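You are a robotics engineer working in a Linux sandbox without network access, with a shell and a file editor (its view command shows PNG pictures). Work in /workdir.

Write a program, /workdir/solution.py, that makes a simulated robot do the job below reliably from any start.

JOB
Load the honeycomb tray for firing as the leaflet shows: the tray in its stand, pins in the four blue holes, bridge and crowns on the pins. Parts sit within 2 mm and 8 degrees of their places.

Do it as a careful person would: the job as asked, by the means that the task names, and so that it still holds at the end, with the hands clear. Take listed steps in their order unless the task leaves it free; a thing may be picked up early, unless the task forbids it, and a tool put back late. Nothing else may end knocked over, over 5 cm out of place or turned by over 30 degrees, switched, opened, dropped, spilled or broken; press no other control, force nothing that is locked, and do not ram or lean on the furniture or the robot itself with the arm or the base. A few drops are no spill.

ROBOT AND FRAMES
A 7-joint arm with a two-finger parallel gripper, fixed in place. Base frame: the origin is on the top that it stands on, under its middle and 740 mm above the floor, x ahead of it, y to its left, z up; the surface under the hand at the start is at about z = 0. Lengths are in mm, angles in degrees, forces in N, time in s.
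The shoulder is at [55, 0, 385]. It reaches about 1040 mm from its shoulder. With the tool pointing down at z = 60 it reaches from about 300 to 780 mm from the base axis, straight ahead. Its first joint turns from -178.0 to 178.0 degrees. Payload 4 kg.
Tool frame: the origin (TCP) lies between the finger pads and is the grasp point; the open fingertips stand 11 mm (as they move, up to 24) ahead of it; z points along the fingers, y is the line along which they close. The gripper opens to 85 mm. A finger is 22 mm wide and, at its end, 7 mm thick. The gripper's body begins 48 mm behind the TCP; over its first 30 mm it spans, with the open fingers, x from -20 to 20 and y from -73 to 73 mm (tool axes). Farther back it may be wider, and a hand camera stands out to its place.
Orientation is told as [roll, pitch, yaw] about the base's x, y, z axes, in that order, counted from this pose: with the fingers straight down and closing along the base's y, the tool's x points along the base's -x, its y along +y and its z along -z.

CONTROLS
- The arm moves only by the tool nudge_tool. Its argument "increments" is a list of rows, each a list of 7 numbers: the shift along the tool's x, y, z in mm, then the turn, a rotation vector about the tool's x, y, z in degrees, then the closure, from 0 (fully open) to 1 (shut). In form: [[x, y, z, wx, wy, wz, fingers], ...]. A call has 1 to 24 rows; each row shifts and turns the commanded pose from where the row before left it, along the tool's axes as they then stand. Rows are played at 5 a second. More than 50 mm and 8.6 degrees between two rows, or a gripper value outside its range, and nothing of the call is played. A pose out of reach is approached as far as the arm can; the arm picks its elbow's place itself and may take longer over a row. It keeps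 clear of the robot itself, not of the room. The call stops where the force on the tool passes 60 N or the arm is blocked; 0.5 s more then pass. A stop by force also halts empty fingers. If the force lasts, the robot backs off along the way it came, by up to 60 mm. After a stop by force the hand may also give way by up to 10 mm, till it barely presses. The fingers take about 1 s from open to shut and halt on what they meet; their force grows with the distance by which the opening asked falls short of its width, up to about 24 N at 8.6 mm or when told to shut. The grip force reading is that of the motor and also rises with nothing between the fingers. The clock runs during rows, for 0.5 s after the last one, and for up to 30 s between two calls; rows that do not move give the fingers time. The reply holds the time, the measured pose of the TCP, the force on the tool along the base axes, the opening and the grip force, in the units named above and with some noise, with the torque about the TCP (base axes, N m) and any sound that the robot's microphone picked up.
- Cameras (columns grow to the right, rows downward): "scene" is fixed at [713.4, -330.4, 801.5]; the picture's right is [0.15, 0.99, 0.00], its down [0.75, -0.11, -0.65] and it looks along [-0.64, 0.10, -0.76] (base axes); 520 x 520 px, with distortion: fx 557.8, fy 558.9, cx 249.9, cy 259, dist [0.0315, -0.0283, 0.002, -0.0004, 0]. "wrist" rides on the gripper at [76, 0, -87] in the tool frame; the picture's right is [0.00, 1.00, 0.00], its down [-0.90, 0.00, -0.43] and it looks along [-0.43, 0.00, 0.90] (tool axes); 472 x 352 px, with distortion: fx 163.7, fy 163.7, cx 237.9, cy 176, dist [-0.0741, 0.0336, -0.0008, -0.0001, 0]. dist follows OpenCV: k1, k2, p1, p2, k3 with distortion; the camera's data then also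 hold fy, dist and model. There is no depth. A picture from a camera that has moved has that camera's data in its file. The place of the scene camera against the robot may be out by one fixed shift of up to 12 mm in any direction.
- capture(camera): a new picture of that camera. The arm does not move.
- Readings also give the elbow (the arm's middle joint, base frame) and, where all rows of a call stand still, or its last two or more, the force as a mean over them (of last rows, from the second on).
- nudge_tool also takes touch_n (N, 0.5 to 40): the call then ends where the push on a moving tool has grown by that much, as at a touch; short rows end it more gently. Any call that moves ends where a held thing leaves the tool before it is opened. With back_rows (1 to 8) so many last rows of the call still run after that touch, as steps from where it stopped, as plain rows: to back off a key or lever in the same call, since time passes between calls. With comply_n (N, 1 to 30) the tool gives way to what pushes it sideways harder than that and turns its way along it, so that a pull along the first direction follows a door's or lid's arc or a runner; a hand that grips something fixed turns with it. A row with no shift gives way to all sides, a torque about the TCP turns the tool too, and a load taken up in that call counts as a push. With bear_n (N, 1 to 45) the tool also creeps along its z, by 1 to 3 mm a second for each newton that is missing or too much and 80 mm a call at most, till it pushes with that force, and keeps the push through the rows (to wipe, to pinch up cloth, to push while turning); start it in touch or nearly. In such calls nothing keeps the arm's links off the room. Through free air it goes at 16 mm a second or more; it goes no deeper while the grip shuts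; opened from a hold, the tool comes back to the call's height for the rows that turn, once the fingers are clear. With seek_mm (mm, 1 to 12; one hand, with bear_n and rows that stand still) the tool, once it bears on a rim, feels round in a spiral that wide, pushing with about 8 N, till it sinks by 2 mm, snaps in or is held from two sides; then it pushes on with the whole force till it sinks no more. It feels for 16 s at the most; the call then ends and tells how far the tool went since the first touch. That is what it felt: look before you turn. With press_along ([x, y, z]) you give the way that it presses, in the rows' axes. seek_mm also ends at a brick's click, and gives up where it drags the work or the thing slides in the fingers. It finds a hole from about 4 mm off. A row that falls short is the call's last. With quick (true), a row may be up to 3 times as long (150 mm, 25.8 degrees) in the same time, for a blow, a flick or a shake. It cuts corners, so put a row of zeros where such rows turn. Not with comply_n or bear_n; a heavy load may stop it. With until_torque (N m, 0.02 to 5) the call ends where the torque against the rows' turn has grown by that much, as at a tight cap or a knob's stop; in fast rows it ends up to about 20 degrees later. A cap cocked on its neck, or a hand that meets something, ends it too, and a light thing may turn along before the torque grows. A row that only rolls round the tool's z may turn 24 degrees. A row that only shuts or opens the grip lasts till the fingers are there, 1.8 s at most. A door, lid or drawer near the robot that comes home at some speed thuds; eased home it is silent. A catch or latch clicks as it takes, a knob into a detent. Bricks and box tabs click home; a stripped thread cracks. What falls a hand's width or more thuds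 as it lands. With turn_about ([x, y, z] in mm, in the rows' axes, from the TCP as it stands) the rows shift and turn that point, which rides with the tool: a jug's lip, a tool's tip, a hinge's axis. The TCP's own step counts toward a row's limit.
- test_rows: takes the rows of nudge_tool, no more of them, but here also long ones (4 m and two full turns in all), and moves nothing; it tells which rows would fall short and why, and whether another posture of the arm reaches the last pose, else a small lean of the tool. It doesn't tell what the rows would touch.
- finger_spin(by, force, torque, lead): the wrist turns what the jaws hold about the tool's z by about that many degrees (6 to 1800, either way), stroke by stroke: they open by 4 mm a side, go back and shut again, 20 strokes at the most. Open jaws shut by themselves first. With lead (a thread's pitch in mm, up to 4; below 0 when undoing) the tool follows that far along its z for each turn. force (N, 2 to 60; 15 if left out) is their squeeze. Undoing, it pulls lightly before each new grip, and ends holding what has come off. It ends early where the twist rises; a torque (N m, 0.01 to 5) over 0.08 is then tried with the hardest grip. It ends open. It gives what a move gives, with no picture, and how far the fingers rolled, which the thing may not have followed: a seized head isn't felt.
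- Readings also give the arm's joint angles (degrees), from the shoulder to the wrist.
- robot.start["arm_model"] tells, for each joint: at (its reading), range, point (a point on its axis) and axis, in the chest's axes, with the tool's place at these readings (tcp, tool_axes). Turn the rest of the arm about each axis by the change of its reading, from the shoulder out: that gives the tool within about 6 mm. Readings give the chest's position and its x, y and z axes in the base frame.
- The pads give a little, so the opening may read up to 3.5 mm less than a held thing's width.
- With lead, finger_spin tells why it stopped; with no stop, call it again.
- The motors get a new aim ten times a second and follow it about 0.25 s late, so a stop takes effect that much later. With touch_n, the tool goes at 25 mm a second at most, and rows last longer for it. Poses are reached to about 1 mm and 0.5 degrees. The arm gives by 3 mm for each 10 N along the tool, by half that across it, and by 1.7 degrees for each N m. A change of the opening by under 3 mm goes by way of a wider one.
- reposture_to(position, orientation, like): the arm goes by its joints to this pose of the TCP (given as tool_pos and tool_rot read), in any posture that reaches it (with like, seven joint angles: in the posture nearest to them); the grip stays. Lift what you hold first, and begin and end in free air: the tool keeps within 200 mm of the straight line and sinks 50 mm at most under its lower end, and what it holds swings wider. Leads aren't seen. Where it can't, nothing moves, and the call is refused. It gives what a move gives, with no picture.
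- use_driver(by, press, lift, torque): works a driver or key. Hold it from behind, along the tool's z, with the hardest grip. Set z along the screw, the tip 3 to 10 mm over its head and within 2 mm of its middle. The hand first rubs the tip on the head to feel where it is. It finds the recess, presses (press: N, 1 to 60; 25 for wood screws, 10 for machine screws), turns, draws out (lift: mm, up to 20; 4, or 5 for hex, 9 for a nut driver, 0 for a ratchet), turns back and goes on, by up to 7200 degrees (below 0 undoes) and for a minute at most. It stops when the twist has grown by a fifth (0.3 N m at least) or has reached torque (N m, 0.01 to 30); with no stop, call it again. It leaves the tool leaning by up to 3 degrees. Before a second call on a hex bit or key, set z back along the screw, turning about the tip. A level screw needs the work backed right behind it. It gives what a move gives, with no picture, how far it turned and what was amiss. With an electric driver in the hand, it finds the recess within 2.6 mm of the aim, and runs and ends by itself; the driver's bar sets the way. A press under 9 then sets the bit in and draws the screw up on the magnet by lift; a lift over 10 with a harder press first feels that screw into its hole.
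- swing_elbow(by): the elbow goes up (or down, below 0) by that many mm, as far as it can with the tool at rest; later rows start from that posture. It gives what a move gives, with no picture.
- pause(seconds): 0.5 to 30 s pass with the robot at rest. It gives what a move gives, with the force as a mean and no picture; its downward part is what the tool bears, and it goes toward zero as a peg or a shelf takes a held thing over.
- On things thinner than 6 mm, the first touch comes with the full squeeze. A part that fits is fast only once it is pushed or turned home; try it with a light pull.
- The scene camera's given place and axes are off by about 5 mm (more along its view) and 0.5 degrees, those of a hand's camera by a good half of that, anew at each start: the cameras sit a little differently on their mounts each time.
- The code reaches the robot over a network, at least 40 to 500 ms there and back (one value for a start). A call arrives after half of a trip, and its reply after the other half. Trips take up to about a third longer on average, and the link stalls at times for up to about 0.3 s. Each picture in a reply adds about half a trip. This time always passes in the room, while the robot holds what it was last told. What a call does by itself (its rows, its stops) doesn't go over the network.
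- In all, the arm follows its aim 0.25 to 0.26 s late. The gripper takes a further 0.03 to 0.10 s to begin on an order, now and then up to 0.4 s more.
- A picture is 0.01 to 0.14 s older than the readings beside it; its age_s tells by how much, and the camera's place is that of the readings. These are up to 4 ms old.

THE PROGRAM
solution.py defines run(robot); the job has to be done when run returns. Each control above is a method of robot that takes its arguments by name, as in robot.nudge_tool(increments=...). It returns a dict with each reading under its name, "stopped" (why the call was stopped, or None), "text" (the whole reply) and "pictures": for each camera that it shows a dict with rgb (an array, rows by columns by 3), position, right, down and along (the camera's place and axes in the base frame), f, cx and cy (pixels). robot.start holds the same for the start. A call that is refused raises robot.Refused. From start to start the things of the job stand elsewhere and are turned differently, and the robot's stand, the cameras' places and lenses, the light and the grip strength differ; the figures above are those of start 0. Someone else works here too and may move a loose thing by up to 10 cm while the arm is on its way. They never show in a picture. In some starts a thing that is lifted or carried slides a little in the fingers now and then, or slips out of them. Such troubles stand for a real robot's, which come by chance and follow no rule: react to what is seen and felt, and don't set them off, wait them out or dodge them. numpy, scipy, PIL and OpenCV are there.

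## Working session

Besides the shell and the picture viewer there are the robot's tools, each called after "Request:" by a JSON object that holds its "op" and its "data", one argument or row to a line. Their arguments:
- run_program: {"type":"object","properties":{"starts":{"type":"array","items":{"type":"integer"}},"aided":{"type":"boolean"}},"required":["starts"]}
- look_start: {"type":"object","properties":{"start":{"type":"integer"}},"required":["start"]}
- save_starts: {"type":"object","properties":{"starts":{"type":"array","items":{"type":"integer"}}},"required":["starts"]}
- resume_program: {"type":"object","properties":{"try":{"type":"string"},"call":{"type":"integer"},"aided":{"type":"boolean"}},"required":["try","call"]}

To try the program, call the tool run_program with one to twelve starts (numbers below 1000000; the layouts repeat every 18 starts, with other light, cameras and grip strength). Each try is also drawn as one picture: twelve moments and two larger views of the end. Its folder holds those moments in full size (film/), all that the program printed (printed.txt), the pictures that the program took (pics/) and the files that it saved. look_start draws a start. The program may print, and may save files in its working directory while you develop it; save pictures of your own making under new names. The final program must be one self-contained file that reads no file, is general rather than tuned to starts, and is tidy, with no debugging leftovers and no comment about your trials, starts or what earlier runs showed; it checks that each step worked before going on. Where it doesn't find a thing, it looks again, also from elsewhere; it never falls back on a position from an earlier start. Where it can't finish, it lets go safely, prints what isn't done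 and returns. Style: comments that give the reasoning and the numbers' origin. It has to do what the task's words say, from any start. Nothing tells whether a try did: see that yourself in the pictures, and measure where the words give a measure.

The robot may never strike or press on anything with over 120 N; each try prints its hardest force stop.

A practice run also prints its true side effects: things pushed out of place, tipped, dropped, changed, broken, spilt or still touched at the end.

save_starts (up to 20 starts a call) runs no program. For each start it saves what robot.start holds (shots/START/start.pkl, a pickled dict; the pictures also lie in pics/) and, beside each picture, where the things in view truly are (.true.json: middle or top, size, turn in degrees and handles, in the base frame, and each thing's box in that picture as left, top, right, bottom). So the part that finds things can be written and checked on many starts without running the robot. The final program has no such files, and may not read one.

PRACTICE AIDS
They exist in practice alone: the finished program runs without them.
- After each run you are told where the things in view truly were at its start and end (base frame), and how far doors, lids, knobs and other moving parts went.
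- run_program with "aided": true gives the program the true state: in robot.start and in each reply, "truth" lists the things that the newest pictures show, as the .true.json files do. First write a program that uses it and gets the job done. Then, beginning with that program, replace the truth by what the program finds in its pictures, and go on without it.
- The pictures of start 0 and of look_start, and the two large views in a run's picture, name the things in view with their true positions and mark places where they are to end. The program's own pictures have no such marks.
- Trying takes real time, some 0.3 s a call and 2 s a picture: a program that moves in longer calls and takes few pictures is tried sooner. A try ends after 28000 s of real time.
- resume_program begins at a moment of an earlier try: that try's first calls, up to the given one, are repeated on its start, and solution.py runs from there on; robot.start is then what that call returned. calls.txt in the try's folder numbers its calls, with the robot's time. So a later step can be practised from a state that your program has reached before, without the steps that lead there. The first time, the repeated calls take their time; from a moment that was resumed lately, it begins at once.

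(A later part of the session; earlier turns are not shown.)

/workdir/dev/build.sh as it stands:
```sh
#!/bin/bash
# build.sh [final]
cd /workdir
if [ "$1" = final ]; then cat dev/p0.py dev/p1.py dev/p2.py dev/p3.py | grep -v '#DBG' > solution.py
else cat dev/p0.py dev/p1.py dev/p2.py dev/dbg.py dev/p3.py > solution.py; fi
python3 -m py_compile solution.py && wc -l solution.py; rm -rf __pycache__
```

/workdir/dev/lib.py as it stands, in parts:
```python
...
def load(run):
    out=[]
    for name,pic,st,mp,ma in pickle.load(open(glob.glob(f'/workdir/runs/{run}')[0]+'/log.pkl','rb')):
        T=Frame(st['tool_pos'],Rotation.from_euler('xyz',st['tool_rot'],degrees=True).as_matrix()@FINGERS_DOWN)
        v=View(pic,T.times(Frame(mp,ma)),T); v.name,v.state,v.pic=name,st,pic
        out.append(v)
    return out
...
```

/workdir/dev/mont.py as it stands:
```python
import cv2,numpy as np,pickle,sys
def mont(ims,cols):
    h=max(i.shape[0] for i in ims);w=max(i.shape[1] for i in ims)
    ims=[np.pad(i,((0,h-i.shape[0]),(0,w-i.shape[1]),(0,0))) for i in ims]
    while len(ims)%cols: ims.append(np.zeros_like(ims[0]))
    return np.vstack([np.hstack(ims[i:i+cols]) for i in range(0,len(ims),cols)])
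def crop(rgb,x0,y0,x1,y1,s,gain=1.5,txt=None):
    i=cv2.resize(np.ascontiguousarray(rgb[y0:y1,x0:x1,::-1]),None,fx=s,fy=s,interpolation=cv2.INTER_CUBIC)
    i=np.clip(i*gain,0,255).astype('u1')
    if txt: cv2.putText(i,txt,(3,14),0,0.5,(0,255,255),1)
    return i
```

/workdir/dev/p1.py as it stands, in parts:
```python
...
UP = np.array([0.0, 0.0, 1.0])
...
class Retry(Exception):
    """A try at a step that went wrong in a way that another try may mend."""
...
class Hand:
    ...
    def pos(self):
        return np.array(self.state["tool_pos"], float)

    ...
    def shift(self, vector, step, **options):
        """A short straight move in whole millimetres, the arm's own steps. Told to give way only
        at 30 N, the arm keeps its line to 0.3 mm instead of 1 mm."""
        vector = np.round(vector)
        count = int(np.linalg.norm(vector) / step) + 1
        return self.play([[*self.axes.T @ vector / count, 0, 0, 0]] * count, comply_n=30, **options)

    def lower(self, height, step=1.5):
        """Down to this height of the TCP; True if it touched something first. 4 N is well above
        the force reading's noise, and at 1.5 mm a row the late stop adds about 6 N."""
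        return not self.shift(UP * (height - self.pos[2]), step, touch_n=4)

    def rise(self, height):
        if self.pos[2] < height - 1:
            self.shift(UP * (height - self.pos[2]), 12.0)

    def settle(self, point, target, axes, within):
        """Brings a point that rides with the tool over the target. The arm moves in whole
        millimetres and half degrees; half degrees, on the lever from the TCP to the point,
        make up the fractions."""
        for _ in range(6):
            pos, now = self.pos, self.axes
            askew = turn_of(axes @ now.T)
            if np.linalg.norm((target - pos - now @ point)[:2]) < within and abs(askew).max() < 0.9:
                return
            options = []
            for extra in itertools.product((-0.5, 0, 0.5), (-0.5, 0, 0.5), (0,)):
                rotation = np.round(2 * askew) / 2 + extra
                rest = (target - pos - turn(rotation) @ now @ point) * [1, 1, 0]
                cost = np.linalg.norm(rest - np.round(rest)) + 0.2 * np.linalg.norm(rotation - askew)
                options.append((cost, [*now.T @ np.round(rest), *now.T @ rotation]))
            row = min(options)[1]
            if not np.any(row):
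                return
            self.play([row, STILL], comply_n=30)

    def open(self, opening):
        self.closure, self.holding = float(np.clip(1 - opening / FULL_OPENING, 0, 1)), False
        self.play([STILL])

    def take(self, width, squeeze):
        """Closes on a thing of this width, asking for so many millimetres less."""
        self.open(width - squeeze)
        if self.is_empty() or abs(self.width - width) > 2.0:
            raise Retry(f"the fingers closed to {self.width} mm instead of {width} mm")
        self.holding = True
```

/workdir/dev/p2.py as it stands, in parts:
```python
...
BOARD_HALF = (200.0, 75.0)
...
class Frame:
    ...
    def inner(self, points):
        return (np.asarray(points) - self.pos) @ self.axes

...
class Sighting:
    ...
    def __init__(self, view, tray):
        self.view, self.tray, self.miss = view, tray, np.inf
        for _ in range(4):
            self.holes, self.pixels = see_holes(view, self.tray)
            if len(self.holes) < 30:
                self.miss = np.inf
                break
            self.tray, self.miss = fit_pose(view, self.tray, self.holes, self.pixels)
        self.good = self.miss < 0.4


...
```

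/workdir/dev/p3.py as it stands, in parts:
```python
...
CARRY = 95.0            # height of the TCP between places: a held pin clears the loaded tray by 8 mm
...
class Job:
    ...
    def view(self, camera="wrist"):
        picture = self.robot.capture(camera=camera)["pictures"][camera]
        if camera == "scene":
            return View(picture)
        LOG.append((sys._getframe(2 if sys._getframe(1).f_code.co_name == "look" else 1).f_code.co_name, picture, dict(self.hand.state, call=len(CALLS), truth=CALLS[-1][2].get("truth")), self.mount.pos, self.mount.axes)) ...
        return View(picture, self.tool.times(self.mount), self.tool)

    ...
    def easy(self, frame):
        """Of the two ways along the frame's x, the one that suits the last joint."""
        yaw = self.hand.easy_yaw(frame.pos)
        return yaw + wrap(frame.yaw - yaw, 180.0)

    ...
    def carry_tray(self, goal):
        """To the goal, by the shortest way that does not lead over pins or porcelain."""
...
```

```bash
cd /workdir; cat dev/p3.py; cat dev/dbg.py; cat dev/lib.py
```

```text
# ---------------------------------------------------------------- the job

# Spheres (x, y, z, radius) round the open fingers, the gripper, the camera and the wrist.
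HULL = np.array([[0, 42, 0, 20], [0, -42, 0, 20], [0, 48, -58, 30], [0, -48, -58, 30],
                 [0, 0, -110, 50], [78, 0, -97, 34], [0, 0, -200, 60], [0, 0, -300, 70]], float)
LEAFLET_LEAN, LEAFLET_TOP = 27.0, 275.0
CARRY = 95.0            # height of the TCP between places: a held pin clears the loaded tray by 8 mm
CLOSE = 182.0           # height of the camera for close pictures, which puts the TCP at CARRY
TRIES = 6


class Job:
    def __init__(self, robot):
        self.robot, self.hand = robot, Hand(robot)
        self.nominal = self.tool.inverse().times(camera_of(robot.start["pictures"]["wrist"]))
        self.mount, self.groups = self.nominal, []
        self.leaflet = self.board = self.tray = self.seat = None
        self.pins, self.teeth = [], []

    @property
    def tool(self):
        return Frame(self.hand.pos, self.hand.axes)

    # ------------------------------------------------------------ moving and looking

    def margin(self, pos, axes):
        """The least of the hand's distances, in mm or degrees, from the leaflet and from the
        arm's limits. The last joint turns about 150 degrees either way with ease."""
        margins = [self.hand.room(pos, axes), 150 - abs(self.hand.twist(pos, axes))]
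        if self.leaflet:
            _, y, z = self.leaflet.inner(Frame(pos, axes).outer(HULL[:, :3])).T
            lean = np.radians(LEAFLET_LEAN)
            gaps = np.maximum(z * np.sin(lean) - y * np.cos(lean), z - LEAFLET_TOP)
            margins.append((gaps - HULL[:, 3]).min())
        return min(margins)

    def is_clear(self, poses):
        """Whether the way through the poses is no tighter than its two ends."""
        frame = self.tool
        needed = min(0, self.margin(*poses[-1]), self.margin(frame.pos, frame.axes)) - 5
        for row in self.hand.rows_to(poses, 30.0):
            frame = frame.moved(row[:3], row[3:])
            if self.margin(frame.pos, frame.axes) < needed:
                return False
        return True

    def travel(self, pos, axes):
        """Goes straight if that is clear, else by way of the stand, and turns the hand there."""
        way = [(pos, axes)]
        if self.board and not self.is_clear(way):
            hub = np.array([*self.board.pos[:2], max(pos[2], self.hand.pos[2], 130)])
            way = [(hub, self.hand.axes), (hub, axes), (pos, axes)]
        self.hand.move(*way)

    def view(self, camera="wrist"):
        picture = self.robot.capture(camera=camera)["pictures"][camera]
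        if camera == "scene":
            return View(picture)
        LOG.append((sys._getframe(2 if sys._getframe(1).f_code.co_name == "look" else 1).f_code.co_name, picture, dict(self.hand.state, call=len(CALLS), truth=CALLS[-1][2].get("truth")), self.mount.pos, self.mount.axes))  #DBG
        return View(picture, self.tool.times(self.mount), self.tool)

    def look(self, over, height, yaw, lean=0.0):
        """A picture with the camera over this place, the hand as near this yaw and lean as is clear."""
        def pose(change, more):
            axes = tool_axes(yaw + change, lean + more)
            return np.array([*over[:2], height + 1.5 * more]) - axes @ self.mount.pos, axes

        choices = itertools.product(range(-180, 180, 15), (0, 10, 20))
        best = max(choices, key=lambda c: 100 * min(self.margin(*pose(*c)), 5) - abs(c[0]) - 5 * c[1])
        self.travel(*pose(*best))
        return self.view()

    def easy(self, frame):
        """Of the two ways along the frame's x, the one that suits the last joint."""
        yaw = self.hand.easy_yaw(frame.pos)
        return yaw + wrap(frame.yaw - yaw, 180.0)

    # ------------------------------------------------------------ finding things

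    def far_views(self):
        """The fixed camera's picture, then pictures from above the leaflet's height, round the robot."""
        hand = self.hand
        hand.move((hand.pos + UP * max(0, LEAFLET_TOP + 45 - hand.pos[2]), hand.axes))
        yield self.view("scene")
        start = bearing(hand.pos - hand.shoulder)
        for change in (0, 35, 70, 35, 0, -35, -70):
            yield self.look(hand.shoulder + 500 * heading(start + change), 420, start + change + 180)

    def find_board(self):
        """Roughly from afar, then with the leaflet from above. A board scores 0.55 to 0.8."""
        for view in self.far_views():
            camera = view.camera
            aim = camera.pos - camera.axes[:, 2] * camera.pos[2] / camera.axes[2, 2]
            rough, score = find_board(view, aim, 450.0, range(0, 180, 3), 5.0)
            say("board", rough.pos, rough.yaw, score)  #DBG
            if score < 0.45 or np.linalg.norm(rough.pos) > 700:
                continue
            yaw = self.easy(rough)
            view = self.look(rough.pos - 100 * heading(yaw), 410, yaw)
            board, score = find_board(view, rough.pos, (240.0, 115.0), yaw + np.arange(-5, 5.1, 0.5), 1.5)
            say("board", board.pos, board.yaw, score)  #DBG
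            if score > 0.4:
                self.board, self.leaflet = board, find_leaflet(view, board)
                for along in (0, -200):
                    self.leaflet = self.leaflet or find_leaflet(
                        self.look(board.outer([along, 0, 0]), 410, yaw), board)
                say("leaflet", self.leaflet and (board.inner(self.leaflet.pos), self.leaflet.yaw))  #DBG
                return
        raise Trouble("the firing board was not found")

    def sight(self, view, around, half):
        """Looks for the tray in a close picture. Each sighting also improves the camera's
        calibration; one that disagrees with the last ones means that the tray has moved."""
        sighting = sight_tray(view, Frame.level(around), half)
        if sighting is None:
            say("   no sighting")  #DBG
            return False
        agrees = bool(self.groups) and np.linalg.norm(sighting.tray.pos - self.groups[-1][-1].tray.pos) < 14
        if agrees:
            groups = self.groups[:-1] + [self.groups[-1] + [sighting]]
            mount, tray, agrees = calibrate(self.nominal, groups)
        if not agrees:
            groups = [group for group in self.groups if len(group) > 1] + [[sighting]]
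            mount, tray, _ = calibrate(self.nominal, groups)
        self.groups, self.mount, self.tray = groups, mount, tray
        say("   mount", [len(g) for g in groups], self.mount.pos, turn_of(self.nominal.axes.T @ self.mount.axes), "tray",  #DBG
            self.tray.pos, self.tray.yaw, tilt_to(self.tray.axes[:, 2]))  #DBG
        return True

    def study_tray(self, around):
        """Sights the tray from above and from three sides: turning the hand shows where the
        camera sits beside the tool's axis, leaning it shows where along it."""
        easy = self.hand.easy_yaw(around)
        if not self.sight(self.look(around - 40 * heading(easy), CLOSE + 20, easy), around, 110.0):
            return False
        for change, lean, back in ((100, 0, 0), (-100, 0, 0), (0, 25, 110)):
            over = self.tray.pos - back * heading(easy + change)
            self.sight(self.look(over, CLOSE - lean, easy + change, lean), self.tray.pos, 70.0)
        return len(self.groups[-1]) >= 3

    def find_tray(self):
        """Where it was last, else anywhere in reach before the leaflet, which has trays drawn on
        it. From afar the tray scores 0.6 to 0.85, other things about 0.3."""
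        def allowed(points):
            inside = np.linalg.norm(points, axis=-1) < 760
            return inside & (self.leaflet.inner(points)[..., 1] < 0) if self.leaflet else inside

        if self.tray and self.study_tray(self.tray.pos):
            return
        for x, y in ((-100, 0), (-200, -120), (50, -120), (-200, 80)):
            over = self.board.outer([x, y, 0])
            for camera in ("wrist", "scene"):
                view = self.look(over, 410, self.board.yaw) if camera == "wrist" else self.view(camera)
                around, likeness = spot_tray(view, self.board.outer([-60, 0, 0]), 340.0, allowed)
                say("tray?", camera, around, likeness)  #DBG
                if likeness > 0.4 and self.study_tray(around):
                    return
        raise Trouble("the tray was not found")

    def find_seat(self):
        """Where the tray's top belongs: the mean of two sights of the stand's pocket, which is
        looked for in the board's middle first and then along it."""
        for along in (0, -60, 60, -120, 120):
            guess, found = Frame.level([*self.board.outer([along, 0, 0])[:2], POCKET_MID], self.board.yaw), []
            for change in (0, 90, -60):
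                pocket = fit_pocket(self.look(guess.pos, CLOSE, self.board.yaw + change), guess)
                say("   pocket", pocket and (pocket.pos, pocket.yaw, np.array(pocket.info)))  #DBG
                if pocket is None and not found and change:
                    break
                for other in found if pocket else []:
                    if np.linalg.norm(pocket.pos - other.pos) < 2 and abs(wrap(pocket.yaw - other.yaw)) < 2:
                        middle = (pocket.pos + other.pos)[:2] / 2
                        return Frame.level([*middle, POCKET_FLOOR + TRAY_THICK],
                                           other.yaw + wrap(pocket.yaw - other.yaw) / 2)
                if pocket:
                    guess, found = pocket, found + [pocket]
        raise Trouble("the stand's pocket was not found")

    def find_small_parts(self):
        """Scans the board, on both sides of the stand, for pins and teeth in their holders."""
        self.pins, self.teeth = [], []
        for along in (110, -105, -165):
            over = self.board.outer([along, 0, 0])
            view = self.look(over, CLOSE, self.board.yaw)
            middle = Frame.level([*over[:2], TOOTH_RIM + TOOTH_HIGH / 2], self.board.yaw)
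            for tooth in find_teeth(view, middle, (70, 65)):
                if all(np.linalg.norm(tooth.frame.pos - other.frame.pos) > 8 for other in self.teeth):
                    self.teeth.append(tooth)
            taken = [tooth.frame.pos for tooth in self.teeth]
            for top in find_pins(view, Frame.level([*over[:2], PIN_TOP], self.board.yaw), (50, 65)):
                if all(np.linalg.norm((top - other)[:2]) > 15 for other in self.pins + taken):
                    self.pins.append(top)
        say("pins", *self.pins, "teeth", *[(t.frame.pos, t.length) for t in self.teeth])  #DBG

    # ------------------------------------------------------------ the tray

    def tray_grasp(self):
        """The tool's pose in the tray's frame: of four sides and a few leans, the one that keeps
        farthest from limits, pins and the stand, both where the tray lies and at its seat."""
        fingers = np.array([[x, y, 0] for x in (-11, 0, 11) for y in (-41, -33, 33, 41)])
        posts = [(pin, 7) for pin in self.pins] + [(t.frame.pos, t.length / 2) for t in self.teeth]
        if self.tray.pos[2] < POCKET_FLOOR + 8:
            posts.append((self.seat.pos, STAND_RADIUS))

        def grasp(quarter, lean):
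            # The fingers' lowest corner stays 3 mm above the tray's underside.
            axes, depth = tool_axes(quarter, lean), TRAY_THICK - 3 - 11 * abs(np.sin(np.radians(lean)))
            return Frame(-UP * depth - axes[:, 2] * tip_reach(2 * TRAY_HALF), axes)

        def worth(choice):
            here, there = (frame.times(grasp(*choice)) for frame in (self.tray, self.seat))
            gaps = [np.linalg.norm((here.outer(fingers) - at)[:, :2], axis=1).min() - r for at, r in posts]
            least = min(self.margin(here.pos, here.axes), self.margin(there.pos, there.axes), *gaps)
            return min(least, 10) - 0.3 * abs(choice[1]) - abs(self.hand.twist(there.pos, there.axes)) / 100

        choice = max(itertools.product((0, 90, 180, 270), (0, 8, -8, 16, -16)), key=worth)
        say("grasp", choice, worth(choice))  #DBG
        return grasp(*choice)

    def carry_tray(self, goal):
        """To the goal, by the shortest way that does not lead over pins or porcelain."""
        fragile = np.array(self.pins + [tooth.frame.pos for tooth in self.teeth] + [[1e4] * 3])[:, :2]
        start = self.hand.pos

        def cost(via):
            total = 0.0
            for a, b in ((start, via), (via, goal.pos)):
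                gaps = np.linalg.norm(np.linspace(a, b, 20)[:, None, :2] - fragile, axis=2).min(1)
                total += np.linalg.norm(b - a) * (1 + np.maximum(48 - gaps, 0).mean() / 4)
            return total

        vias = [np.array([*p[:2], goal.pos[2]]) for p in self.board.outer(grid((260, 160), 20)).reshape(-1, 3)]
        yaw, tilt = split_axes(goal.axes)
        for via in sorted(vias + [(start + goal.pos) / 2], key=cost)[:40]:
            twist = (self.hand.twist(start, self.hand.axes) + self.hand.twist(goal.pos, goal.axes)) / 2
            way = [(via, turn(tilt) @ tool_axes(self.hand.easy_yaw(via) + twist)), (goal.pos, goal.axes)]
            if self.is_clear(way):
                return self.hand.move(*way, step=20.0)
        self.travel(goal.pos, goal.axes)

    def is_seated(self):
        off = self.seat.inner(self.tray.pos)
        askew = np.linalg.norm(turn_of(self.seat.axes.T @ self.tray.axes))
        say("seated?", off, askew)  #DBG
        return np.linalg.norm(off[:2]) < 2 and abs(off[2]) < 1.6 and askew < 2.5

    def load_tray(self):
        hand, centre = self.hand, np.zeros(3)
        self.find_tray()
        self.seat = self.find_seat()
        if self.is_seated():
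            return
        if not self.pins:
            self.find_small_parts()
        grasp = self.tray_grasp()
        goal = self.tray.times(grasp)
        hand.open(2 * TRAY_HALF + 12)
        self.travel(np.array([*goal.pos[:2], CARRY]), goal.axes)
        # Someone may have moved it meanwhile: look from over it, and again with the fingers round it.
        if not self.sight(self.view(), self.tray.pos, 70.0) or len(self.groups[-1]) == 1:
            raise Retry("the tray is no longer where it was")
        goal = self.tray.times(grasp)
        hand.settle(centre, goal.pos, goal.axes, 1.0)
        if hand.lower(goal.pos[2] + 14, 4.0) or hand.lower(goal.pos[2]) and hand.pos[2] > goal.pos[2] + 3:
            raise Retry("the fingers met something on their way round the tray")
        between = sight_tray(self.view(), self.tray, 45.0)
        if not between or np.linalg.norm(between.tray.pos - self.tray.pos) > 4:
            raise Retry("the tray is not between the fingers")
        hand.take(2 * TRAY_HALF, 16)
        in_hand = self.tool.inverse().times(between.tray)
        say("tray gripped", hand.width, hand.state["finger_force"], hand.pos - goal.pos, hand.state["contact_force"])  #DBG

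        # Carried with its underside 12 mm above the pins; it may slide, so it is measured on arrival.
        lift = PIN_TOP + 12 - POCKET_FLOOR
        goal = self.seat.moved(UP * lift).times(in_hand.inverse())
        hand.rise(max(goal.pos[2], hand.pos[2] + 15))
        try:
            self.carry_tray(goal)
        finally:
            self.tray = self.tool.times(in_hand)
        held = sight_tray(self.view(), self.tray, 45.0)
        if held:
            say("in hand", in_hand.pos, self.tool.inverse().times(held.tray).pos)  #DBG
            in_hand = self.tool.inverse().times(held.tray)
        goal, underside = self.seat.times(in_hand.inverse()), in_hand.outer(-UP * TRAY_THICK)
        hand.settle(underside, self.seat.pos, goal.axes, 1.0)
        hand.lower(goal.pos[2] + 8, 4.0)
        # The pocket is 5 mm deep; the fingertips meet its rim with the tray 3 mm in, and it sinks the rest.
        for miss in ((0, 0), (0.7, 0), (-0.7, 0), (0, 0.7), (0, -0.7)):
            hand.settle(underside, self.seat.outer([*miss, 0]), goal.axes, 0.35)
            touched = hand.lower(goal.pos[2] - 4)
            say("tray down", touched, self.tool.times(in_hand).pos - self.seat.pos, hand.state["contact_force"])  #DBG
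            if hand.pos[2] < goal.pos[2] + 3.6:
                break
            hand.rise(hand.pos[2] + 3)
        else:
            hand.lower(goal.pos[2] - 4)
        hand.open(2 * TRAY_HALF + 12)
        hand.rise(CARRY)
        self.tray = self.tool.times(in_hand)
        if not (self.study_tray(self.seat.pos) and self.is_seated()):
            raise Retry("the tray does not sit in the pocket")
        self.tray = Frame.level(self.tray.pos, self.tray.yaw)

    # ------------------------------------------------------------ the small parts

    def pick(self, point, tips, axes, width, squeeze):
        """Grips the part at this point, with the fingertips at this height, and lifts it. Gives
        the point in the tool's frame; the fingers centre it along their line."""
        hand, reach = self.hand, np.array([0, 0, tip_reach(width)])
        goal = np.array([*point[:2], tips]) - axes @ reach
        hand.open(width + 9)
        self.travel(np.array([*goal[:2], CARRY]), axes)
        hand.lower(goal[2] + 20, 5.0)
        hand.settle(reach, point, axes, 0.7)
        if hand.lower(goal[2], 2.5):
            if hand.pos[2] > goal[2] + 2.5:
                raise Retry("the fingers met something on their way round the part")
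            hand.shift(UP, 1.0)
        self.view()  #DBG
        hand.take(width, squeeze)
        in_hand = self.tool.inner(point)
        say("gripped", hand.width, hand.state["finger_force"], in_hand, hand.pos[2] - goal[2], hand.state["contact_force"])  #DBG
        hand.rise(CARRY)
        self.view()  #DBG
        return in_hand * [1, 0, 1]

    def put(self, in_hand, target, axes, depth):
        """Lowers the held point through the target, where it enters, by about 'depth', and lets
        go once it is in. Stopped at the entry, it has missed by a hair or has slid down in the
        fingers; feeling round settles both."""
        hand = self.hand
        goal = target - axes @ in_hand
        self.travel(np.array([*goal[:2], CARRY]), axes)
        self.view()  #DBG
        hand.settle(in_hand, target, axes, 0.8)
        if hand.lower(goal[2] + 3, 3.0):
            hand.rise(hand.pos[2] + 3)
        hand.settle(in_hand, target, axes, 0.3)
        say("over", self.tool.outer(in_hand) - target)  #DBG
        touched = hand.lower(goal[2] - depth - 3)
        say("down", touched, self.tool.outer(in_hand) - target, hand.state["contact_force"], hand.width)  #DBG
        if hand.pos[2] > goal[2] - depth + 2:
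            hand.play([STILL] * 3, bear_n=4, seek_mm=2.5, press_along=[float(v) for v in hand.axes.T @ -UP])
            say("seek", self.tool.outer(in_hand) - target, hand.state["contact_force"])  #DBG
        self.view()  #DBG
        hand.open(hand.width + 7)
        hand.rise(CARRY)

    def view_tray(self):
        return self.look(self.tray.pos, CLOSE + 10, self.easy(self.tray))

    def has_pin(self, view, hole):
        top = self.tray.moved(hole + UP * PIN_STANDS)
        return any(np.linalg.norm(pin - top.pos) < 2.5 for pin in find_pins(view, top, 9.0))

    def next_pin(self):
        """The top of a pin that is still in a holder, seen anew from straight above."""
        for _ in range(2):
            while self.pins:
                view = self.look(self.pins[0], CLOSE, self.board.yaw)
                for top in find_pins(view, Frame.level(self.pins[0]), 12.0):
                    return top
                self.pins.pop(0)
            self.find_small_parts()
        raise Trouble("no pin was found")

    def load_pin(self, hole):
        top, axes = self.next_pin(), tool_axes(self.easy(self.tray))
        say("pin", BF.inner(top))  #DBG
        # Fingertips 2 mm above the shoulder: on the pin's straight part, clear of holder and tray.
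        foot = self.pick(top - UP * PIN_LENGTH, top[2] - PIN_STANDS + 2, axes, PIN_WIDTH, 9)
        self.put(foot, self.tray.outer(hole), axes, PIN_FOOT)
        self.pins.pop(0)
        if not self.has_pin(self.view_tray(), hole):
            raise Retry("the pin does not stand in its hole")

    def next_tooth(self, bridge):
        """A crown, or the bridge, that is still on its posts, seen anew from straight above."""
        for _ in range(2):
            for known in [tooth for tooth in self.teeth if tooth.is_bridge == bridge]:
                view = self.look(known.frame.pos, CLOSE, self.board.yaw)
                for tooth in find_teeth(view, Frame.level(known.frame.pos), 22.0):
                    if tooth.is_bridge == bridge:
                        return known, tooth
                self.teeth.remove(known)
            self.find_small_parts()
        raise Trouble(f"no {'bridge' if bridge else 'crown'} was found")

    def load_tooth(self, holes):
        known, tooth = self.next_tooth(len(holes) == 2)
        say("tooth", BF.inner(tooth.frame.pos), tooth.frame.yaw, tooth.length, tooth.width)  #DBG
        # Pins lean a little in their holes, so aim at their tops as they are seen.
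        rim = np.array([*tooth.frame.pos[:2], TOOTH_RIM])
        target = self.tray.outer(holes.mean(0) + UP * PIN_STANDS)
        # Close to the robot the arm cannot fold enough for an upright hand; lean it as little as needed.
        yaw = self.easy(tooth.frame)
        lean = next((lean for lean in range(0, 20, 2)
                     if self.margin(rim + UP * 20, tool_axes(yaw, lean)) > -5), 20)
        # Only the lower half of a tooth has upright walls; the fingertips reach 3.5 mm below them.
        in_hand = self.pick(rim, TOOTH_RIM - 3.5, tool_axes(yaw, lean), TOOTH_WIDTH, 6)
        self.put(in_hand, target, tool_axes(self.easy(self.tray), lean), TOOTH_SINKS)
        self.teeth.remove(known)
        view = self.view_tray()
        if not all(covered(view, self.tray, hole) for hole in holes):
            raise Retry("the tooth does not cover its pins")

    # ------------------------------------------------------------ the whole

    def let_go(self):
        """Opens the fingers a little, unless they hold something, and rises clear."""
        hand = self.hand
        hand.open(hand.width + 10)
        hand.rise(CARRY)

    def keep_trying(self, step, *arguments):
        for _ in range(TRIES):
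            try:
                return step(*arguments)
            except Retry as reason:
                say("RETRY", reason, self.hand.pos, BF.inner(self.hand.pos))  #DBG
                print("retry:", step.__name__, reason)  #DBG
                last = reason
                self.let_go()
                self.view()  #DBG
        raise Trouble(str(last))

    def run(self):
        self.keep_trying(self.find_board)
        self.keep_trying(self.load_tray)
        for hole in BLUE_HOLES:
            self.keep_trying(self.load_pin, hole)
        for holes in (BLUE_HOLES[:2], BLUE_HOLES[2:3], BLUE_HOLES[3:]):
            self.keep_trying(self.load_tooth, holes)


def run(robot):
    robot = Spy(robot)  #DBG
    job = Job(robot)
    try:
        job.run()
    except Exception as e:  #DBG
        import traceback; say(traceback.format_exc()); print("EXC", repr(e))  #DBG
    finally:  #DBG
        pickle.dump(LOG, open("log.pkl", "wb")); pickle.dump(CALLS, open("calls.pkl", "wb"))  #DBG
import pickle, sys  #DBG
LOG = []  #DBG
BF = Frame.level([145, -322, 0], 135)  #DBG
_OUT = []  #DBG
def say(*a):  #DBG
    def f(x):  #DBG
        if isinstance(x, (float, np.floating)): return "%.2f" % x  #DBG
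        if isinstance(x, (np.ndarray, list, tuple)): return "[" + " ".join(f(v) for v in x) + "]"  #DBG
        return str(x)  #DBG
    if not _OUT: _OUT.append(open("say.txt", "w"))  #DBG
    print(*map(f, a), file=_OUT[0], flush=True)  #DBG
CALLS = []  #DBG
class Spy:  #DBG
    def __init__(self, robot):  #DBG
        self._r, self.start, self.Refused = robot, robot.start, robot.Refused  #DBG
    def __getattr__(self, name):  #DBG
        def call(**k):  #DBG
            r = getattr(self._r, name)(**k)  #DBG
            CALLS.append((name, k, {a: b for a, b in r.items() if a != "pictures"}))  #DBG
            keys = ("time:", "tool_", "contact_f", "mean f", "moment", "gripper_w", "finger_f", "joint", "elbow", "chest")  #DBG
            extra = [l for l in r["text"].split("\n") if l and not l.startswith(keys)]  #DBG
            extra = [l for l in extra if not l.startswith("stopped in row")]  #DBG
            if name != "capture" and (extra or r["stopped"] and "as much as was asked" not in r["stopped"]): say("  !", len(CALLS), (r["stopped"] or "").split(";")[0], *extra)  #DBG
            return r  #DBG
        return call  #DBG
import pickle,json,time,sys,glob
exec(open('/workdir/dev/p1.py').read()+open('/workdir/dev/p2.py').read())
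exec(open('/workdir/dev/mont.py').read())
np.set_printoptions(precision=2,suppress=True,linewidth=170)
BF=Frame.level([145,-322,0],135)
def u8(a,g=1.3,txt=None):
    i=np.ascontiguousarray(np.clip(a[...,::-1]*g,0,255).astype('u1'))
    if txt: cv2.putText(i,txt,(3,14),0,0.45,(0,255,255),1)
    return i
def load(run):
    out=[]
    for name,pic,st,mp,ma in pickle.load(open(glob.glob(f'/workdir/runs/{run}')[0]+'/log.pkl','rb')):
        T=Frame(st['tool_pos'],Rotation.from_euler('xyz',st['tool_rot'],degrees=True).as_matrix()@FINGERS_DOWN)
        v=View(pic,T.times(Frame(mp,ma)),T); v.name,v.state,v.pic=name,st,pic
        out.append(v)
    return out
def calls(run,a,b):
    C=pickle.load(open(glob.glob(f'/workdir/runs/{run}')[0]+'/calls.pkl','rb'))
    for i,(n,k,r) in enumerate(C,1):
        if a<=i<=b:
            if n=='capture': print(i,'capture'); continue
            inc=np.array(k.get('increments',[[0]*7]))
            print(i,r['time'],len(inc),'c%.2f'%inc[-1,6],[x for x in k if x!='increments'],r['tool_pos'],'F',r['contact_force'],'w',r['gripper_width'],r['finger_force'],(r['stopped'] or '')[:48])
```

View /workdir/start0/pics/000_scene.png

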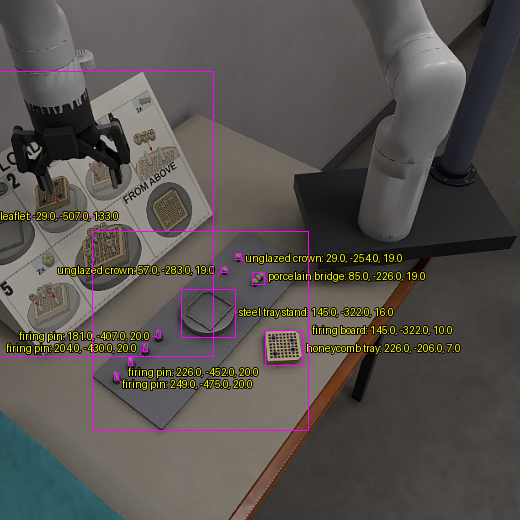

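```bash
cd /workdir; ls runs; ls runs/014_start2; ls runs/014_start2/pics | head; cat runs/014_start2/say.txt; cat dev/mont.py; ls pics | head -30
```

```text
002_start1
003_start0
004_start0
005_start0
006_start0
007_start0
008_start0
009_start14
010_start10
010_start11
010_start13
010_start2
010_start4
010_start5
010_start7
010_start9
011_start7
012_start0
012_start1
012_start10
012_start11
012_start2
012_start3
012_start5
012_start6
012_start8
012_start9
013_start7
014_start2
014_start3
014_start4
014_start9
calls.pkl
calls.txt
film
film.png
log.pkl
pics
printed.txt
say.txt
solution.py
000_scene.json
000_scene.png
000_wrist.json
000_wrist.png
002_scene.json
002_scene.png
005_wrist.json
005_wrist.png
007_wrist.json
007_wrist.png
board [132.31 -331.23 6.00] 135.00 0.78
board [141.51 -320.98 6.00] 135.00 0.57
leaflet [[4.58 174.94 -6.00] 133.50]
tray? wrist [208.17 -524.52 16.00] 0.76
   mount [1] [77.00 -0.10 -87.60] [-0.00 0.00 0.00] tray [208.96 -524.28 11.14] 36.88 [6.14 -4.67 0.00]
   mount [2] [79.09 -1.53 -88.58] [0.09 -0.09 -0.04] tray [211.31 -526.09 12.05] 37.14 [5.51 -4.03 0.00]
   mount [3] [80.06 -2.34 -88.98] [-0.21 0.09 -0.28] tray [211.45 -525.56 12.20] 37.47 [5.59 -3.53 0.00]
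   mount [4] [80.28 -2.51 -93.34] [-0.27 0.11 -0.18] tray [211.42 -525.55 16.72] 37.41 [5.08 -4.44 0.00]
   pocket [[144.94 -321.64 24.70] 135.16 [0.84 1.00 0.05 0.06]]
   pocket [[145.00 -321.59 24.70] 135.14 [0.77 0.81 0.00 0.09]]
seated? [-190.94 97.72 -18.28] 97.84
pins [181.16 -407.03 32.00] [203.81 -429.79 32.00] [226.56 -452.40 32.00] [249.01 -474.96 32.00] teeth [[84.84 -225.79 18.50] 27.50] [[56.59 -283.39 18.50] 10.03] [[28.00 -254.69 18.50] 10.24]
grasp [0 0] 9.70
   mount [5] [80.01 -2.48 -93.12] [-0.17 0.04 -0.06] tray [211.50 -525.53 16.69] 37.25 [5.02 -4.54 0.00]
tray gripped 56.00 31.60 [0.86 -0.13 0.80] [-0.10 0.40 0.10]
in hand [0.48 0.60 10.07] [0.59 -0.43 9.78]
tray down True [0.82 0.12 1.91] [-0.20 -0.20 0.30]
   mount [5 1] [80.01 -2.48 -93.12] [-0.17 0.04 -0.06] tray [145.25 -321.79 35.21] 134.86 [1.36 0.65 -0.00]
   mount [5 2] [79.96 -2.48 -93.11] [-0.15 0.04 -0.08] tray [145.26 -321.85 35.09] 135.01 [0.58 0.65 -0.00]
   mount [5 3] [80.02 -2.70 -93.09] [-0.17 0.10 -0.07] tray [145.27 -321.77 35.01] 135.04 [0.44 0.59 -0.00]
   mount [5 4] [80.00 -2.46 -93.23] [-0.16 0.05 -0.16] tray [145.32 -321.75 35.26] 135.11 [0.14 0.18 -0.00]
seated? [-0.34 -0.15 0.26] 0.23
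pin [-85.61 34.36 32.00]
gripped 4.70 29.50 [-0.09 0.08 33.80] 0.24 [0.20 0.20 1.00]
over [0.03 0.17 2.64]
down True [0.03 -0.03 -8.46] [-0.10 -0.10 1.40] 4.70
pin [-117.52 33.88 32.00]
gripped 4.80 29.40 [-0.40 -0.16 33.80] 0.24 [-0.30 -0.50 -0.30]
over [-0.65 0.26 2.25]
down True [-0.79 -0.09 -8.15] [0.20 -0.30 0.80] 4.80
pin [-149.74 34.27 32.00]
gripped 4.70 29.40 [0.00 -0.02 33.50] -0.06 [0.60 -0.30 0.40]
over [0.70 0.05 2.54]
down True [0.60 -0.06 -8.26] [-0.30 0.20 0.30] 4.70
pin [-181.98 33.87 32.00]
gripped 4.80 29.90 [-0.25 -0.01 33.50] -0.06 [0.00 0.20 0.50]
over [-0.18 0.08 2.34]
down True [0.02 -0.72 -8.26] [-0.70 -0.40 1.70] 4.80
tooth [110.71 -25.08 18.50] -44.57 27.61 9.96
gripped 9.80 16.40 [-0.27 -0.13 21.04] 0.39 [1.00 1.60 0.80]
over [0.15 -0.07 2.22]
down True [0.35 -0.17 -6.78] [0.30 -0.20 0.70] 9.80
tooth [90.45 34.72 18.50] 52.00 9.69 8.91
gripped 8.10 25.20 [0.60 0.43 20.00] -0.64 [-0.30 0.40 0.10]
over [0.20 -0.14 2.84]
down True [0.50 -0.24 1.94] [0.10 0.00 0.30] 8.10
  ! 191 stopped in row 3: it sank and bears again, or is held from two sides the tool went since the first touch: [3.2, 0.4, -15.1]
seek [4.30 0.06 -13.36] [0.10 0.50 1.40]
RETRY the tooth does not cover its pins [74.00 -282.10 99.20] [78.42 21.99 99.20]
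pins teeth [[76.01 -259.14 18.50] 9.58]
tooth [92.54 4.65 18.50] 82.38 8.97 7.74
gripped 8.00 24.70 [-0.51 0.19 20.01] -0.64 [0.50 0.80 0.80]
over [0.09 -0.53 10.44]
down True [0.69 -1.43 3.14] [0.50 -1.00 0.70] 8.00
  ! 229 stopped in row 3: it sank and bears again, or is held from two sides the tool went since the first touch: [0.1, 0.7, -7.7]
seek [1.19 -0.92 -5.07] [1.20 -0.30 1.20]
RETRY the tooth does not cover its pins [75.50 -283.70 98.00] [76.23 22.06 98.00]
pins teeth
pins teeth
Traceback (most recent call last):
  File "solution.py", line 1047, in run
    job.run()
    ~~~~~~~^^
  File "solution.py", line 1040, in run
    self.keep_trying(self.load_tooth, holes)
    ~~~~~~~~~~~~~~~~^^^^^^^^^^^^^^^^^^^^^^^^
  File "solution.py", line 1025, in keep_trying
    return step(*arguments)
  File "solution.py", line 997, in load_tooth
    known, tooth = self.next_tooth(len(holes) == 2)
                   ~~~~~~~~~~~~~~~^^^^^^^^^^^^^^^^^
  File "solution.py", line 994, in next_tooth
    raise Trouble(f"no {'bridge' if bridge else 'crown'} was found")
<run_path>.Trouble: no crown was found

import cv2,numpy as np,pickle,sys
def mont(ims,cols):
    h=max(i.shape[0] for i in ims);w=max(i.shape[1] for i in ims)
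    ims=[np.pad(i,((0,h-i.shape[0]),(0,w-i.shape[1]),(0,0))) for i in ims]
    while len(ims)%cols: ims.append(np.zeros_like(ims[0]))
    return np.vstack([np.hstack(ims[i:i+cols]) for i in range(0,len(ims),cols)])
def crop(rgb,x0,y0,x1,y1,s,gain=1.5,txt=None):
    i=cv2.resize(np.ascontiguousarray(rgb[y0:y1,x0:x1,::-1]),None,fx=s,fy=s,interpolation=cv2.INTER_CUBIC)
    i=np.clip(i*gain,0,255).astype('u1')
    if txt: cv2.putText(i,txt,(3,14),0,0.5,(0,255,255),1)
    return i
m.png
```

```bash
cd /workdir; ls start0 start0/pics shots | head -60; cat shots/0/pics/*scene.true.json 2>/dev/null | head -c 3500; ls runs/003_start0/pics runs/004_start0/pics | head -60
```

```text
shots:
0
1
10
11
12
13
14
15
16
17
2
3
4
5
6
7
8
9

start0:
pics

start0/pics:
000_scene.json
000_scene.png
000_wrist.json
000_wrist.png
{"time_s": 0.0, "things": [{"name": "honeycomb tray", "centre": [226.0, -206.0, 7.0], "size": [56.0, 56.0, 13.0], "yaw": -5.0, "tilt": 0, "foot_top_z": [0.0, 13.0], "box": [265, 330, 302, 365]}, {"name": "firing pin", "centre": [226.0, -452.0, 20.0], "size": [5.0, 5.0, 25.0], "yaw": -45.0, "tilt": 0, "foot_top_z": [7.0, 32.0], "box": [128, 357, 132, 365]}, {"name": "firing pin", "centre": [204.0, -430.0, 20.0], "size": [5.0, 5.0, 25.0], "yaw": -45.0, "tilt": 0, "foot_top_z": [7.0, 32.0], "box": [143, 343, 147, 351]}, {"name": "firing pin", "centre": [181.0, -407.0, 20.0], "size": [5.0, 5.0, 25.0], "yaw": -45.0, "tilt": 0, "foot_top_z": [7.0, 32.0], "box": [156, 330, 160, 337]}, {"name": "firing pin", "centre": [249.0, -475.0, 20.0], "size": [5.0, 5.0, 25.0], "yaw": -45.0, "tilt": 0, "foot_top_z": [7.0, 32.0], "box": [114, 372, 118, 379]}, {"name": "unglazed crown", "centre": [57.0, -283.0, 19.0], "size": [8.0, 10.0, 9.0], "yaw": 135.0, "tilt": 0, "foot_top_z": [14.0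, 23.0], "box": [221, 267, 227, 272]}, {"name": "unglazed crown", "centre": [29.0, -254.0, 19.0], "size": [8.0, 10.0, 9.0], "yaw": 135.0, "tilt": 0, "foot_top_z": [14.0, 23.0], "box": [235, 253, 241, 259]}, {"name": "porcelain bridge", "centre": [85.0, -226.0, 19.0], "size": [26.0, 10.0, 9.0], "yaw": 135.0, "tilt": 0, "foot_top_z": [14.0, 23.0], "box": [252, 272, 264, 284]}, {"name": "leaflet", "centre": [-29.0, -507.0, 133.0], "size": [420.0, 193.0, 265.0], "yaw": 133.0, "tilt": 0, "foot_top_z": [0.0, 265.0], "box": [-23, 71, 213, 356]}, {"name": "steel tray stand", "centre": [145.0, -322.0, 16.0], "size": [92.0, 92.0, 20.0], "yaw": 135.0, "tilt": 0, "foot_top_z": [6.0, 27.0], "box": [181, 289, 235, 337]}, {"name": "firing board", "centre": [145.0, -322.0, 10.0], "size": [400.0, 150.0, 19.0], "yaw": 135.0, "tilt": 0, "foot_top_z": [0.0, 19.0], "box": [92, 231, 308, 430]}]}runs/003_start0/pics:
000_scene.json
000_scene.png
000_wrist.json
000_wrist.png
004_wrist.json
004_wrist.png

runs/004_start0/pics:
000_scene.json
000_scene.png
000_wrist.json
000_wrist.png
005_wrist.json
005_wrist.png
008_wrist.json
008_wrist.png
010_wrist.json
010_wrist.png
012_wrist.json
012_wrist.png
015_wrist.json
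015_wrist.png
018_wrist.json
018_wrist.png
020_wrist.json
020_wrist.png
022_wrist.json
022_wrist.png
```

```bash
cd /workdir; python3 - <<'E'
import cv2
ims=[cv2.imread(f'runs/004_start0/pics/{n}_wrist.png') for n in ('005','008','010','012','015','018')]
import numpy as np
exec(open('dev/mont.py').read())
cv2.imwrite('pics/m.png',np.clip(mont(ims,3)*1.3,0,255).astype('u1'))
E
```

```text
(no output)
```

View /workdir/pics/m.png

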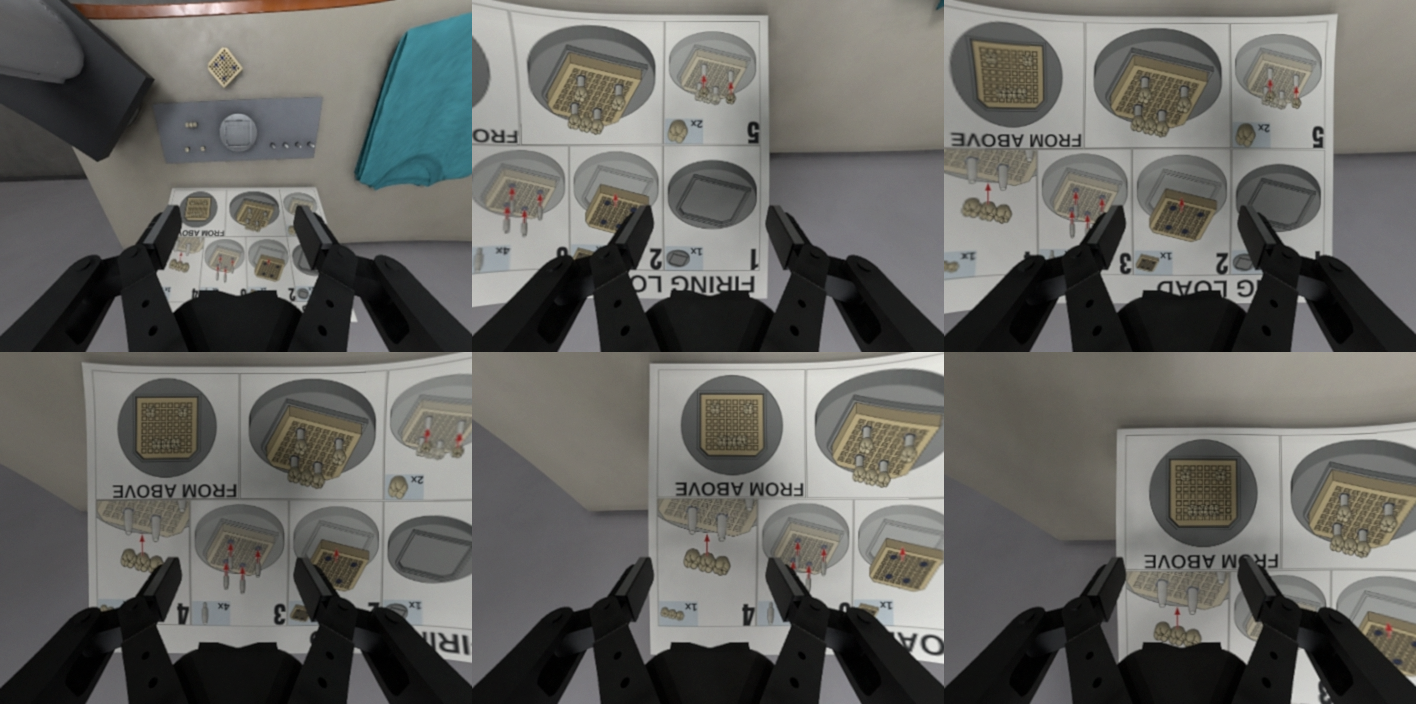

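```bash
cd /workdir; python3 - <<'E'
import re
p=open('dev/p1.py').read()
p=p.replace('''    def settle(self, point, target, axes, within):''','''    def lift(self, height):
        """Rises with a new load. No part weighs 4 N: such a pull means that the fingers have
        caught something fixed as well."""
        start = self.pos[2]
        if not self.shift(UP * 12, 4.0, touch_n=4):
            self.lower(start)
            raise Retry("it does not come free")
        self.rise(height)

    def settle(self, point, target, axes, within):''')
p=p.replace("for _ in range(6):\n            pos, now","for _ in range(4):\n            pos, now")
p=p.replace("abs(self.width - width) > 2.0","abs(self.width - width) > 1.2")
open('dev/p1.py','w').write(p)
p=open('dev/p3.py').read()
p=p.replace("        hand.rise(max(goal.pos[2], hand.pos[2] + 15))\n        try:\n            self.carry_tray(goal)","        try:\n            hand.lift(goal.pos[2])\n            self.carry_tray(goal)")
p=p.replace('''        hand.rise(CARRY)
        self.view()  #DBG
        return in_hand''','''        hand.lift(CARRY)
        self.view()  #DBG
        return in_hand''')
p=p.replace("hand.settle(in_hand, target, axes, 0.3)","hand.settle(in_hand, target, axes, 0.45)")
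p=p.replace('''        yaw = self.easy(tooth.frame)
''','''        yaw = self.easy(tooth.frame if tooth.is_bridge else self.board)
''')
p=p.replace("TOOTH_RIM - 3.5, tool","TOOTH_RIM - 3, tool")
p=p.replace('''                if all(np.linalg.norm(tooth.frame.pos - other.frame.pos) > 8 for other in self.teeth):''','''                if (all(np.linalg.norm(tooth.frame.pos - other.frame.pos) > 8 for other in self.teeth)
                        and np.all(abs(self.board.inner(tooth.frame.pos)[:2]) < np.array(BOARD_HALF) - 12)):''')
open('dev/p3.py','w').write(p)
E
dev/build.sh
```

```text
1061 solution.py
```

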